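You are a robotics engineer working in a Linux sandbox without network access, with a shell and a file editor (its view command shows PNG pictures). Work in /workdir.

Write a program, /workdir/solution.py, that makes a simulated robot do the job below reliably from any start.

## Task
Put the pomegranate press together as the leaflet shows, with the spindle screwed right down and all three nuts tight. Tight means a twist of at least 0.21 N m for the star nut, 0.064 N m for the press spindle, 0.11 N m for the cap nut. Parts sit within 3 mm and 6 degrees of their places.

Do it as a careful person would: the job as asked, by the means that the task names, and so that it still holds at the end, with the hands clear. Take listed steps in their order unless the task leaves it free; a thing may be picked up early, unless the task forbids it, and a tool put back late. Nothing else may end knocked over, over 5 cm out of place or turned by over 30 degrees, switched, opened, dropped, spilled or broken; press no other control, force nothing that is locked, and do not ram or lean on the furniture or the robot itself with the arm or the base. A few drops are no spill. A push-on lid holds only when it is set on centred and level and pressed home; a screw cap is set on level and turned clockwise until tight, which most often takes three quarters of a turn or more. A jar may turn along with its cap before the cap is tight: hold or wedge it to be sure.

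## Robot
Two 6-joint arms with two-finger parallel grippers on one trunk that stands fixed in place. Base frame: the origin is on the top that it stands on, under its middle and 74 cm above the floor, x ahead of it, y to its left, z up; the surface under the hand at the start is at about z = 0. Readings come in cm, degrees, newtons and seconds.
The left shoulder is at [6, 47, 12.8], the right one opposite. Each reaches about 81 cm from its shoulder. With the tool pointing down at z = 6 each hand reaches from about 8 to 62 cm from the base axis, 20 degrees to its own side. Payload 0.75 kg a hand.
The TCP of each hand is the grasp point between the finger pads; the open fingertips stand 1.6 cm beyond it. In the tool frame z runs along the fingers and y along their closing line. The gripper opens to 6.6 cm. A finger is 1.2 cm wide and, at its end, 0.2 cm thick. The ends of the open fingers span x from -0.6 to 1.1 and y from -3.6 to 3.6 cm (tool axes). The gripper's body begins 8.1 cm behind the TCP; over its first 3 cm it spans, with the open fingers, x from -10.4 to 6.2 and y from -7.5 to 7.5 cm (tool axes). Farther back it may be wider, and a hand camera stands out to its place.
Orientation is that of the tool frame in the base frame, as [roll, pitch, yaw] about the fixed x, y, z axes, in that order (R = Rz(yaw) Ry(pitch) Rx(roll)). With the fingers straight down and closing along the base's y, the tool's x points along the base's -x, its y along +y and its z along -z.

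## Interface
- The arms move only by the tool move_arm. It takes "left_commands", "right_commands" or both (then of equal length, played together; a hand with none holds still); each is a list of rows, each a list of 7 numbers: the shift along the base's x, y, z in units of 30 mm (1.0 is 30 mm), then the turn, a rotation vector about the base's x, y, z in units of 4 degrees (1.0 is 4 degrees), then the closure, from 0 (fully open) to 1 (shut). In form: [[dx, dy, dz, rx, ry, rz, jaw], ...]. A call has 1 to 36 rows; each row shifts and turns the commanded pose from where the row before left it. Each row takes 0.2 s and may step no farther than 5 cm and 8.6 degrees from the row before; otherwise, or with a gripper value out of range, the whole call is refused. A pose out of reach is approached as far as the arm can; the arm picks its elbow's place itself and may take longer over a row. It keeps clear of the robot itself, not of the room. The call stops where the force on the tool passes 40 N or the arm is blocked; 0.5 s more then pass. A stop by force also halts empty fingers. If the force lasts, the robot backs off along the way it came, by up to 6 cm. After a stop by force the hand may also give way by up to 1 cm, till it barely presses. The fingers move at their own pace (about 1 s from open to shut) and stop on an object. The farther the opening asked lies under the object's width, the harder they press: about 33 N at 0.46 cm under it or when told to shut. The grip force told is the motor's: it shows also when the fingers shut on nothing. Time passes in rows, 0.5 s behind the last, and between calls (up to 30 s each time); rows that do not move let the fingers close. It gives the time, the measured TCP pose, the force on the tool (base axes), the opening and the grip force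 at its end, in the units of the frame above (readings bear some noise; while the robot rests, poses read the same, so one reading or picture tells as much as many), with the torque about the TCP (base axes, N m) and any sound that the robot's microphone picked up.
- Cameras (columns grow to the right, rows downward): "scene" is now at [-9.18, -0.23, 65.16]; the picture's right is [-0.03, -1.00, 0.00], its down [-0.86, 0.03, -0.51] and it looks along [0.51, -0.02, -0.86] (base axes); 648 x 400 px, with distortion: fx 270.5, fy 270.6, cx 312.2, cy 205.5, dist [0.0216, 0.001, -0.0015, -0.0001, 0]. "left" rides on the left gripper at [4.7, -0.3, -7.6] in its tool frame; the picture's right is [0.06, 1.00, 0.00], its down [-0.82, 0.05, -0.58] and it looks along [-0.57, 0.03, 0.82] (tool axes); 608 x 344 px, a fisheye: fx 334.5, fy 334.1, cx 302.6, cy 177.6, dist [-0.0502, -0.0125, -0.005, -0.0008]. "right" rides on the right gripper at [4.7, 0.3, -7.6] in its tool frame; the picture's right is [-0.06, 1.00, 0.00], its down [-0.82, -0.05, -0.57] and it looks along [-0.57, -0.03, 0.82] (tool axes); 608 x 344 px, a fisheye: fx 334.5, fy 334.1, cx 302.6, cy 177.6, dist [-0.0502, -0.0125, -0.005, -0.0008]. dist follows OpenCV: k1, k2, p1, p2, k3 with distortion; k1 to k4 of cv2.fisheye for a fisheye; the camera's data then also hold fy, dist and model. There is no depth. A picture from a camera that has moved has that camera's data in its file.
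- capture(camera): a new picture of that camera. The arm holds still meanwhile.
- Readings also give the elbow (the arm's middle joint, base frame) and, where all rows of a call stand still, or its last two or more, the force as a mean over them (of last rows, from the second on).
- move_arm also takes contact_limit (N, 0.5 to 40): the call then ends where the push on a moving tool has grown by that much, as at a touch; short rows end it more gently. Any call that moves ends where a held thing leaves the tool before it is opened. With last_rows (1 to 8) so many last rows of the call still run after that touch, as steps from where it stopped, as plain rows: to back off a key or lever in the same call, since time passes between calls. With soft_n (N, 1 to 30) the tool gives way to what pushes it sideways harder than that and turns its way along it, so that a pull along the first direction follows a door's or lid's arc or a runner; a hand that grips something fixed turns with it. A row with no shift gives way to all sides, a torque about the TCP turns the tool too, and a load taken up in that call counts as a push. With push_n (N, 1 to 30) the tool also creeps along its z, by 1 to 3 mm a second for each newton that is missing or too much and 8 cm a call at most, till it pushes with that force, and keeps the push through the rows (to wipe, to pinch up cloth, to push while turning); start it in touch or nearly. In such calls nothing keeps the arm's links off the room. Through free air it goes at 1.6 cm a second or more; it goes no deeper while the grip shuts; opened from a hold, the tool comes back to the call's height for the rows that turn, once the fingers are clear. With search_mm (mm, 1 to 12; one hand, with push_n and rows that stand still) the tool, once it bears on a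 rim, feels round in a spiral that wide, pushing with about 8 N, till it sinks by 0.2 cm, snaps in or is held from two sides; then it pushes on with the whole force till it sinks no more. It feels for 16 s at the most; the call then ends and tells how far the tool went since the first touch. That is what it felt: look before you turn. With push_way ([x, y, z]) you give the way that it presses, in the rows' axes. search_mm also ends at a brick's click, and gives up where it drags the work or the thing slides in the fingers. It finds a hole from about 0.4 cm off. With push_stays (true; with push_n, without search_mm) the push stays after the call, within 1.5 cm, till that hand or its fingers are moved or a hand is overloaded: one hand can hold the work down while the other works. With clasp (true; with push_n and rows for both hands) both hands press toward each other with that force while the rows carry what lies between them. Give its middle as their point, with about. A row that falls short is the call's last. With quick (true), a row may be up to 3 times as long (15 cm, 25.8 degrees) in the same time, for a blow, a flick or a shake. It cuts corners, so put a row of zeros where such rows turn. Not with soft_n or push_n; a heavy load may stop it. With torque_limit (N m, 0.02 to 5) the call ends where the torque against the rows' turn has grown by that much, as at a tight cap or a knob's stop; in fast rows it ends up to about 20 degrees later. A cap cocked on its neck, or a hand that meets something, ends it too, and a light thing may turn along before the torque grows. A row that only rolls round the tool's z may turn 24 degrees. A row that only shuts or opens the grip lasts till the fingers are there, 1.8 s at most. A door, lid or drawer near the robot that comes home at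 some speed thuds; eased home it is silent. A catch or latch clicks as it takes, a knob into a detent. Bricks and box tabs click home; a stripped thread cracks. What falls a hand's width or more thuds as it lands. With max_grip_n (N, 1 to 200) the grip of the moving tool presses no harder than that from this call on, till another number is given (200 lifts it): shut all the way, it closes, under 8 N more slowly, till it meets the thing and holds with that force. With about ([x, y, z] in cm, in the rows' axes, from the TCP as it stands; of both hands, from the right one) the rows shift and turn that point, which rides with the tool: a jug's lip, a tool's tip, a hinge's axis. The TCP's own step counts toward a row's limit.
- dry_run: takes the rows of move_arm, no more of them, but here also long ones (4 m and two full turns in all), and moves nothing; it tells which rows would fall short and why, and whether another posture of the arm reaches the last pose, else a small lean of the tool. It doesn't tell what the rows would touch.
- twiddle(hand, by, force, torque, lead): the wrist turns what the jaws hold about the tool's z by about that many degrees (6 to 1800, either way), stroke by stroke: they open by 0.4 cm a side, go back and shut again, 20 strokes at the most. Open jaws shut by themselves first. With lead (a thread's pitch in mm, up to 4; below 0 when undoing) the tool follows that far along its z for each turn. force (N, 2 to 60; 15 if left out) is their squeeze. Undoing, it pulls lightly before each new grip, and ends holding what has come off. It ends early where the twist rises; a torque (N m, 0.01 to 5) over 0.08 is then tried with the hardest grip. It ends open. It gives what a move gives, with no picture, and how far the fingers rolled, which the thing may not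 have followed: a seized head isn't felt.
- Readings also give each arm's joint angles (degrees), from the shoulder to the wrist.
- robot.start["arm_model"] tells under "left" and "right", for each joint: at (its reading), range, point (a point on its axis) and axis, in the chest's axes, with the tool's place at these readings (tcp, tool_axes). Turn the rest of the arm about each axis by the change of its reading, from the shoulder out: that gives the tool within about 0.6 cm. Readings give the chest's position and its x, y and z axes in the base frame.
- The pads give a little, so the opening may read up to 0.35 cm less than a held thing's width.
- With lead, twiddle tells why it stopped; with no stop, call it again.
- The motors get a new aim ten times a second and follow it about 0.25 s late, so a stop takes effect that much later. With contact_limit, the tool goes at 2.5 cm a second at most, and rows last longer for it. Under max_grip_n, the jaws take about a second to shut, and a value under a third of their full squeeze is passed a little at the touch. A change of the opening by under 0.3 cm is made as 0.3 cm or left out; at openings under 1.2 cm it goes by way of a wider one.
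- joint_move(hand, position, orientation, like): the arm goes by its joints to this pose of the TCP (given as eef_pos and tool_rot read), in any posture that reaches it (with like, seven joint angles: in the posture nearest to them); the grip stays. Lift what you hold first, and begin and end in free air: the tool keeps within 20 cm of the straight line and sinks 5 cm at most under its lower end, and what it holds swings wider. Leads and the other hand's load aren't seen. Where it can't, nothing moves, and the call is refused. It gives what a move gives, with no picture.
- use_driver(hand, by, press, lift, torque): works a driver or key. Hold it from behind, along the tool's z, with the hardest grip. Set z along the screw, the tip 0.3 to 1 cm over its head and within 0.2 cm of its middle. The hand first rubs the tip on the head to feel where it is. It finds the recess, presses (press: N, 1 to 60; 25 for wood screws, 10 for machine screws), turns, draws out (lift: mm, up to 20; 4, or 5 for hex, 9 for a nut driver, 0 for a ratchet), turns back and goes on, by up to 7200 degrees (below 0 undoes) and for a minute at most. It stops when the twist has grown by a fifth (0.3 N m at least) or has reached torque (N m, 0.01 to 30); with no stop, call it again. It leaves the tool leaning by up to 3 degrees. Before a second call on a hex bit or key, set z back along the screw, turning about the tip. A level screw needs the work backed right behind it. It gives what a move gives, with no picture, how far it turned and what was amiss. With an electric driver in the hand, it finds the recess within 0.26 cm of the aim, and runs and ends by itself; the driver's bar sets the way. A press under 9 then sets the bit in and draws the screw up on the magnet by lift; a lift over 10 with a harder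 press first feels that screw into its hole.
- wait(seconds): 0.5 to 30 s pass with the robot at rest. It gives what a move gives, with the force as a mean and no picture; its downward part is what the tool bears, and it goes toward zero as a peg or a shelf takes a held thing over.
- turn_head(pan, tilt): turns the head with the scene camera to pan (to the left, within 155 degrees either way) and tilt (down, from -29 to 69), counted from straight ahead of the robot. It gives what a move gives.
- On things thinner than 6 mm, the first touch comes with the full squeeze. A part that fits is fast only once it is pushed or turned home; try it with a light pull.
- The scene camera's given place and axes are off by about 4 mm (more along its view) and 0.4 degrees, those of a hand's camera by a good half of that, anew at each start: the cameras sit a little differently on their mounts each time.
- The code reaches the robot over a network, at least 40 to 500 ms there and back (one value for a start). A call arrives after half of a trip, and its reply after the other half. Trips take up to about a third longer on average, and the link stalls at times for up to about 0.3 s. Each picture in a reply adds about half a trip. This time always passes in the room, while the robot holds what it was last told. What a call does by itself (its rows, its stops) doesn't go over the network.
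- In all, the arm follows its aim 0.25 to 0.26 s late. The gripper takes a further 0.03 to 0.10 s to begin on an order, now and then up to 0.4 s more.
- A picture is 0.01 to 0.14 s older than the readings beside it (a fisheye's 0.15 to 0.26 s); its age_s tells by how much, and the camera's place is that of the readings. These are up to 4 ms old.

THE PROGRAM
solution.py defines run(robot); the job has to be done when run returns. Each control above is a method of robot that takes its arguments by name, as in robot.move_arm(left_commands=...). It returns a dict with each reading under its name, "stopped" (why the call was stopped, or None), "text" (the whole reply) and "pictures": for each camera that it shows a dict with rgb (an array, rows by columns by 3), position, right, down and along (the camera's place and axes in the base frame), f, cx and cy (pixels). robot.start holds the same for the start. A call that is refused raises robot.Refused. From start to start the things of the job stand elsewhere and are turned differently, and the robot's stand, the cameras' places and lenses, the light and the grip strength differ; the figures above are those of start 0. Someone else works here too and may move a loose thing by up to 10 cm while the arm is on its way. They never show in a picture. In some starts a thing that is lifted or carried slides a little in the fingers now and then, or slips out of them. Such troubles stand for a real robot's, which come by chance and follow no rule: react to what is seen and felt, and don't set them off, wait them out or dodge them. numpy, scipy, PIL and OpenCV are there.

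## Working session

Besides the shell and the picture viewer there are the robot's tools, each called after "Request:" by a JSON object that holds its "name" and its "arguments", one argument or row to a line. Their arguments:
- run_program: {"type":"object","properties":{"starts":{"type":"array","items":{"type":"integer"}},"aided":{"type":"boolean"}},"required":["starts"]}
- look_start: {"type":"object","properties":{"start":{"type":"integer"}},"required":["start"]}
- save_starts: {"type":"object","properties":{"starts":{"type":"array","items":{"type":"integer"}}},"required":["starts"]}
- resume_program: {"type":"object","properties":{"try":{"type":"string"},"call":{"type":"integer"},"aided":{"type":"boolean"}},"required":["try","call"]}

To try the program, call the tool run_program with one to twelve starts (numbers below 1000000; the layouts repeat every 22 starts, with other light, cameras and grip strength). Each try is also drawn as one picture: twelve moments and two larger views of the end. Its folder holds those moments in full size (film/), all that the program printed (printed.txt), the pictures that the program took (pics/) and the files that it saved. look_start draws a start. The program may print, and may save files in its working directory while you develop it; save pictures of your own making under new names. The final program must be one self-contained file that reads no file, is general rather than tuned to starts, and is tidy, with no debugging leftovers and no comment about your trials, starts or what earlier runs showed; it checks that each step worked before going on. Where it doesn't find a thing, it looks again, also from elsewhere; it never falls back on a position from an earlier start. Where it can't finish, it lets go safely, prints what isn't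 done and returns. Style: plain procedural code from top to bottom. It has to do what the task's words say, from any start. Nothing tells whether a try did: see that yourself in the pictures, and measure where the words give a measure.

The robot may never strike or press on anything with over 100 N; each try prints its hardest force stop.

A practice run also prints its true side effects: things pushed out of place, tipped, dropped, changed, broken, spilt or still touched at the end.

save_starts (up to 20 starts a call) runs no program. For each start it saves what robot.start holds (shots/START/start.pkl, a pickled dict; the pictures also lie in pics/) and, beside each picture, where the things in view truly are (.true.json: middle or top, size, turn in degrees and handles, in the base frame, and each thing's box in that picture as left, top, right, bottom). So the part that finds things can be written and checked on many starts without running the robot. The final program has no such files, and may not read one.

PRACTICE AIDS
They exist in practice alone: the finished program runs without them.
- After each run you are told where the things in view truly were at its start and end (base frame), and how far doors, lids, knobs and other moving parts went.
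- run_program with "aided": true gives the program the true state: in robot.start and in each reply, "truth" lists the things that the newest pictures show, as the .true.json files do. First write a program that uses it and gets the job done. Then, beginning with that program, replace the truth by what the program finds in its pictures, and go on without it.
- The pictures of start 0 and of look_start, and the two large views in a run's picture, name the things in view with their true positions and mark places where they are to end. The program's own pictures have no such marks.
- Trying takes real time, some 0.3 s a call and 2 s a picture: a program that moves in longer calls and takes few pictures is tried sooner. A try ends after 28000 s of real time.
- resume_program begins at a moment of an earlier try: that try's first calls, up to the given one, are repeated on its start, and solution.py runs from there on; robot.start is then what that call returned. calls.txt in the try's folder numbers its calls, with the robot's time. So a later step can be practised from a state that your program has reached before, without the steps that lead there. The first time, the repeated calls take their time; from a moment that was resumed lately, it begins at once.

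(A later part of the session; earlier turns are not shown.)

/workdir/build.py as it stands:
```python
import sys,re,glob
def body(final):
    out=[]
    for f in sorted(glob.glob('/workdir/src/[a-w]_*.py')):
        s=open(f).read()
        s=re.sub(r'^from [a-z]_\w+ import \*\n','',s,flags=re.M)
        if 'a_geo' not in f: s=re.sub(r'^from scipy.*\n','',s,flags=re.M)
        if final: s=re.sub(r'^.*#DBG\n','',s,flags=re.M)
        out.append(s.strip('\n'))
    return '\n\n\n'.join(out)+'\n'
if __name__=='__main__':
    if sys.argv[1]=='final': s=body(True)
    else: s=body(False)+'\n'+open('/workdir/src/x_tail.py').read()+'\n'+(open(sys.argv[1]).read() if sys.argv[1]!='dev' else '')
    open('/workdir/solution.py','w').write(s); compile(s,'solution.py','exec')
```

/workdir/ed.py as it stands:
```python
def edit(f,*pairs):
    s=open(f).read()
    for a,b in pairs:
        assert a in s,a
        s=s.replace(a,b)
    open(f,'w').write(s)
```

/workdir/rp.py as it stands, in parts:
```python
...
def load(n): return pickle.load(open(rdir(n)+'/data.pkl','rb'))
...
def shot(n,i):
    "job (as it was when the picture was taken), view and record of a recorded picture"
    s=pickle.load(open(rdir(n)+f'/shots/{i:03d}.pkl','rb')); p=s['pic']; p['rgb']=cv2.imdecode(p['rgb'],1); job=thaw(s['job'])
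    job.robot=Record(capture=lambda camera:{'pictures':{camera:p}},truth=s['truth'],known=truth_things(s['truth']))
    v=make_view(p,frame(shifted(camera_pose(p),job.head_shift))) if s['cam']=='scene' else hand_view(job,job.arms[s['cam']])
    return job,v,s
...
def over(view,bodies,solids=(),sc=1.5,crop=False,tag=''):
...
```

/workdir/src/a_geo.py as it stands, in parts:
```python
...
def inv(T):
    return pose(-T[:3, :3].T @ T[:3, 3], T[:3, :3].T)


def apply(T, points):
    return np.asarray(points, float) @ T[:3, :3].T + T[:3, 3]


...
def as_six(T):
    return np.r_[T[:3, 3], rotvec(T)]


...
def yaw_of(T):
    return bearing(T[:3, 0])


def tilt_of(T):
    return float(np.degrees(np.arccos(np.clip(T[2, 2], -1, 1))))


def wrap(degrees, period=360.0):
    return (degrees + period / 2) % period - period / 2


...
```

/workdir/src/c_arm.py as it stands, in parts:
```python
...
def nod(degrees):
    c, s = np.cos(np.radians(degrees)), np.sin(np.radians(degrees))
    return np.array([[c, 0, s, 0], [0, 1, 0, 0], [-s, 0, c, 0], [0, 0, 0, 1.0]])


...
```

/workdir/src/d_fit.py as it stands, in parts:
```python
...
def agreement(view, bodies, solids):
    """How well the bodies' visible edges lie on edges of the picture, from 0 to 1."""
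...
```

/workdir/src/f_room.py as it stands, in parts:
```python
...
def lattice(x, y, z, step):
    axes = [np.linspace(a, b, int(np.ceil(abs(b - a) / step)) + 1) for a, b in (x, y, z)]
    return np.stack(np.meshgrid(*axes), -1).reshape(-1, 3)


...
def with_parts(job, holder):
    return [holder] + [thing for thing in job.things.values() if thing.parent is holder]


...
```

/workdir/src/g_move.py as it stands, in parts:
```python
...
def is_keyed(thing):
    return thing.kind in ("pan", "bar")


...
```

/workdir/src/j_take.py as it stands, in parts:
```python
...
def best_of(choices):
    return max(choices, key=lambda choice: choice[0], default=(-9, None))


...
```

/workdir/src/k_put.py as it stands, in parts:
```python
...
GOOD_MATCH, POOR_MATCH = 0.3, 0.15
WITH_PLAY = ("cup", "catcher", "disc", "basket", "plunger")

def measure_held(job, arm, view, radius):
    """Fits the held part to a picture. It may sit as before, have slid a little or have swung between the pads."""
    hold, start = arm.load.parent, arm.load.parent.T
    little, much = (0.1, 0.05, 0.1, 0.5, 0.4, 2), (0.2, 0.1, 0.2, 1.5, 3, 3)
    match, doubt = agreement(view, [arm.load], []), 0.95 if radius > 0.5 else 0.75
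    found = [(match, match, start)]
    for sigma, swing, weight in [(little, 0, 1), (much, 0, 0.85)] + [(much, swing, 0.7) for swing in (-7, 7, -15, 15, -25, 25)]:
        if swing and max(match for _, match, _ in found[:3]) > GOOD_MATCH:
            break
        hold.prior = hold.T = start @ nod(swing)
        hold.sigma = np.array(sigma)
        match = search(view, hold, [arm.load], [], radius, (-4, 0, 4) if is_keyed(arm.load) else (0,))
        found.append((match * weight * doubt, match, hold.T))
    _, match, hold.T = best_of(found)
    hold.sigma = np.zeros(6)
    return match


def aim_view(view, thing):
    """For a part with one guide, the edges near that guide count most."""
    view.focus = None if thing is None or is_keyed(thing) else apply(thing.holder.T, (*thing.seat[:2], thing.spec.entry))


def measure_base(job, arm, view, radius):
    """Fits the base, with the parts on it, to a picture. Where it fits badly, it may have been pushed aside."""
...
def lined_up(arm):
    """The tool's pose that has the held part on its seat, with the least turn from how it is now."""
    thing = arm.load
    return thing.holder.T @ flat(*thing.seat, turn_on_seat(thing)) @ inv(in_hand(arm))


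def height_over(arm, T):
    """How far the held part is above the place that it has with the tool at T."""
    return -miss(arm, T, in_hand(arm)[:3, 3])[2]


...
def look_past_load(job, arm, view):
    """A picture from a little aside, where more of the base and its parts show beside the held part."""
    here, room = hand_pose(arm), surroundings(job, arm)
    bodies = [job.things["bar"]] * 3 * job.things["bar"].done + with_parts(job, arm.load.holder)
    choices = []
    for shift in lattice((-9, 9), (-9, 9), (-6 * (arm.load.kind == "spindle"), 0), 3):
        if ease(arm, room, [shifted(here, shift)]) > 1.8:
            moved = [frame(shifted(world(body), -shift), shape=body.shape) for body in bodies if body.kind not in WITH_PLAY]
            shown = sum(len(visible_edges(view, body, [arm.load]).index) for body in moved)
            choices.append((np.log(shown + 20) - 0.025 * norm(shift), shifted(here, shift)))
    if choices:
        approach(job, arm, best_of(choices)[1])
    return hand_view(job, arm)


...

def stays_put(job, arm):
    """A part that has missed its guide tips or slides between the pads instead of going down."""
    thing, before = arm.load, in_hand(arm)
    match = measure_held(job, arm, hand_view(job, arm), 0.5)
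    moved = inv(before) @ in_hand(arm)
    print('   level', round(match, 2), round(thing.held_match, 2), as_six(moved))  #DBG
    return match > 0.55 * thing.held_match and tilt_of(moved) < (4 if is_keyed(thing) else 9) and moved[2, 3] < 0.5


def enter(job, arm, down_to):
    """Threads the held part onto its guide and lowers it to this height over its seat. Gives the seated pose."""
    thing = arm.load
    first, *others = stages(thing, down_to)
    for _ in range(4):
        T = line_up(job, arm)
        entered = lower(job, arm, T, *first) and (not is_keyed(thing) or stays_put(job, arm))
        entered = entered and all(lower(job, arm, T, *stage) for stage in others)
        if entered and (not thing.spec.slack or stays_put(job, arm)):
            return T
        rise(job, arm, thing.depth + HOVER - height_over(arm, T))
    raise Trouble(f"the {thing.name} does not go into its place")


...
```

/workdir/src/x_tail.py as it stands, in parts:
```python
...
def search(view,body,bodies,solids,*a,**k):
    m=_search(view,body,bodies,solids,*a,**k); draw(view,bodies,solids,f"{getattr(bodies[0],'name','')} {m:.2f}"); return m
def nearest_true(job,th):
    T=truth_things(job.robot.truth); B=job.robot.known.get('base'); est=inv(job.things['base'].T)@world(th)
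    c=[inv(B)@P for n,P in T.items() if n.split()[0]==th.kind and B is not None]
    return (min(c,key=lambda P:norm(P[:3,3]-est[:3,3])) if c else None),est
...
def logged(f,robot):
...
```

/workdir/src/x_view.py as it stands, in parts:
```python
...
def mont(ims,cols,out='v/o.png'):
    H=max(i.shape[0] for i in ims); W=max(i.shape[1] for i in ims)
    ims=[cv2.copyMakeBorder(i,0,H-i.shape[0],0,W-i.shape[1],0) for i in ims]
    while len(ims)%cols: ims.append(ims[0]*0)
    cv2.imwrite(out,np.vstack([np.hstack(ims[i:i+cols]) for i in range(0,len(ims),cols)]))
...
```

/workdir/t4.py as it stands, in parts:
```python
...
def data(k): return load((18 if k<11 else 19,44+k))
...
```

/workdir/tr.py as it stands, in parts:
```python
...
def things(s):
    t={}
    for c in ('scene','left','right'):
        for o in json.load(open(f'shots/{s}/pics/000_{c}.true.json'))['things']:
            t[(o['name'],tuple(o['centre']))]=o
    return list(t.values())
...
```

```bash
cd /workdir && cat > e6.py <<'E'
def exp(robot):
    L=pickle.load(open('/workdir/runs/023_start104/data.pkl','rb'))['log']
    def see(k):
        r=robot.capture(camera='scene'); print('Trouble',k,[(o['centre'],o['tilt']) for o in r['truth'] if o['name'] in('seed catcher','juice pan','juice cup')])
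    see(187)
    for k in range(187,209):
        n,kw,_=L[k]
        if n!='capture': getattr(robot,n)(**kw)
        if k+1 in (188,189,192,195,198,207,208): see(k+1)
def run(robot): logged(exp,robot); print(open('log.txt').read())
E
python build.py e6.py && tail -3 runs/023_start104/calls.txt && sed -n 186,189p runs/023_start104/calls.txt
```

```text
381 933.1 s capture
382 941.1 s move_arm
383 943.1 s move_arm
186 423.4 s move_arm
187 425.5 s move_arm
188 427.5 s move_arm
189 429.3 s move_arm
```

Request:
{"name": "resume_program", "arguments": {
  "try": "023_start104",
  "call": 187,
  "aided": true
}}

```text
start 104: the program ran to its end; ended at 472 s after 25 calls; force stops 0; side effects: press disc is still touched; picture: runs/024_start104/film.png
truly, at the start (base frame, cm): press base middle [32.0, -6.1, 9.5], turned -93.0 degrees; juice cup middle [17.9, -15.3, 2.0], turned 14.0 degrees; seed catcher middle [51.1, -45.8, 1.0], turned -8.0 degrees; juice pan middle [34.2, 13.1, 0.8], turned -179.0 degrees; drain disc middle [10.2, 25.2, 0.6], turned -34.0 degrees; press basket middle [17.4, 14.0, 2.8], turned 107.0 degrees; press plunger middle [34.5, 26.9, 2.9], turned 16.0 degrees; spacer tube middle [48.7, -17.6, 5.3], turned -89.0 degrees; spacer tube middle [48.8, -22.6, 5.3], turned -89.0 degrees; crossbar middle [22.7, -31.4, 0.9], turned 58.0 degrees; washer middle [49.0, -33.4, 1.7], turned -89.0 degrees; washer middle [49.0, -38.0, 1.7], turned -89.0 degrees; hand grip middle [23.4, -44.5, 0.6], turned 177.0 degrees; star nut middle [37.2, -33.6, 0.9], turned -5.0 degrees; star nut middle [36.6, -39.2, 0.9], turned -27.0 degrees; press spindle middle [52.9, -29.9, 1.3], turned -44.0 degrees
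truly, at the end (base frame, cm): press base middle [32.1, -6.1, 9.5], turned -92.0 degrees; juice cup middle [27.1, -6.0, 3.4], turned 61.0 degrees; juice pan middle [34.0, -6.1, 7.0], turned -92.0 degrees; drain disc middle [15.4, -1.2, 4.3], turned -34.0 degrees; press basket middle [17.4, 14.0, 2.8], turned 107.0 degrees; press plunger middle [34.5, 26.9, 2.9], turned 16.0 degrees; spacer tube middle [48.7, -17.6, 5.3], turned -89.0 degrees; spacer tube middle [48.8, -22.6, 5.3], turned -89.0 degrees; crossbar middle [22.7, -31.4, 0.9], turned 58.0 degrees; washer middle [49.0, -33.4, 1.7], turned -89.0 degrees; washer middle [49.0, -38.0, 1.7], turned -89.0 degrees; hand grip middle [23.4, -44.5, 0.6], turned 177.0 degrees; star nut middle [37.2, -33.6, 0.9], turned -5.0 degrees; star nut middle [36.6, -39.2, 0.9], turned -27.0 degrees; press spindle middle [52.9, -29.9, 1.3], turned -44.0 degrees; cap nut middle [36.6, -46.5, 0.9], turned 102.0 degrees
[] ['Trouble 187 []', 'Trouble 188 []', 'Trouble 189 []', 'Trouble 192 []', 'Trouble 195 []', 'Trouble 198 []', 'Trouble 207 []', 'Trouble 208 []']
Trouble 187 []
Trouble 188 []
Trouble 189 []
Trouble 192 []
Trouble 195 []
Trouble 198 []
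Trouble 207 []
Trouble 208 []
```

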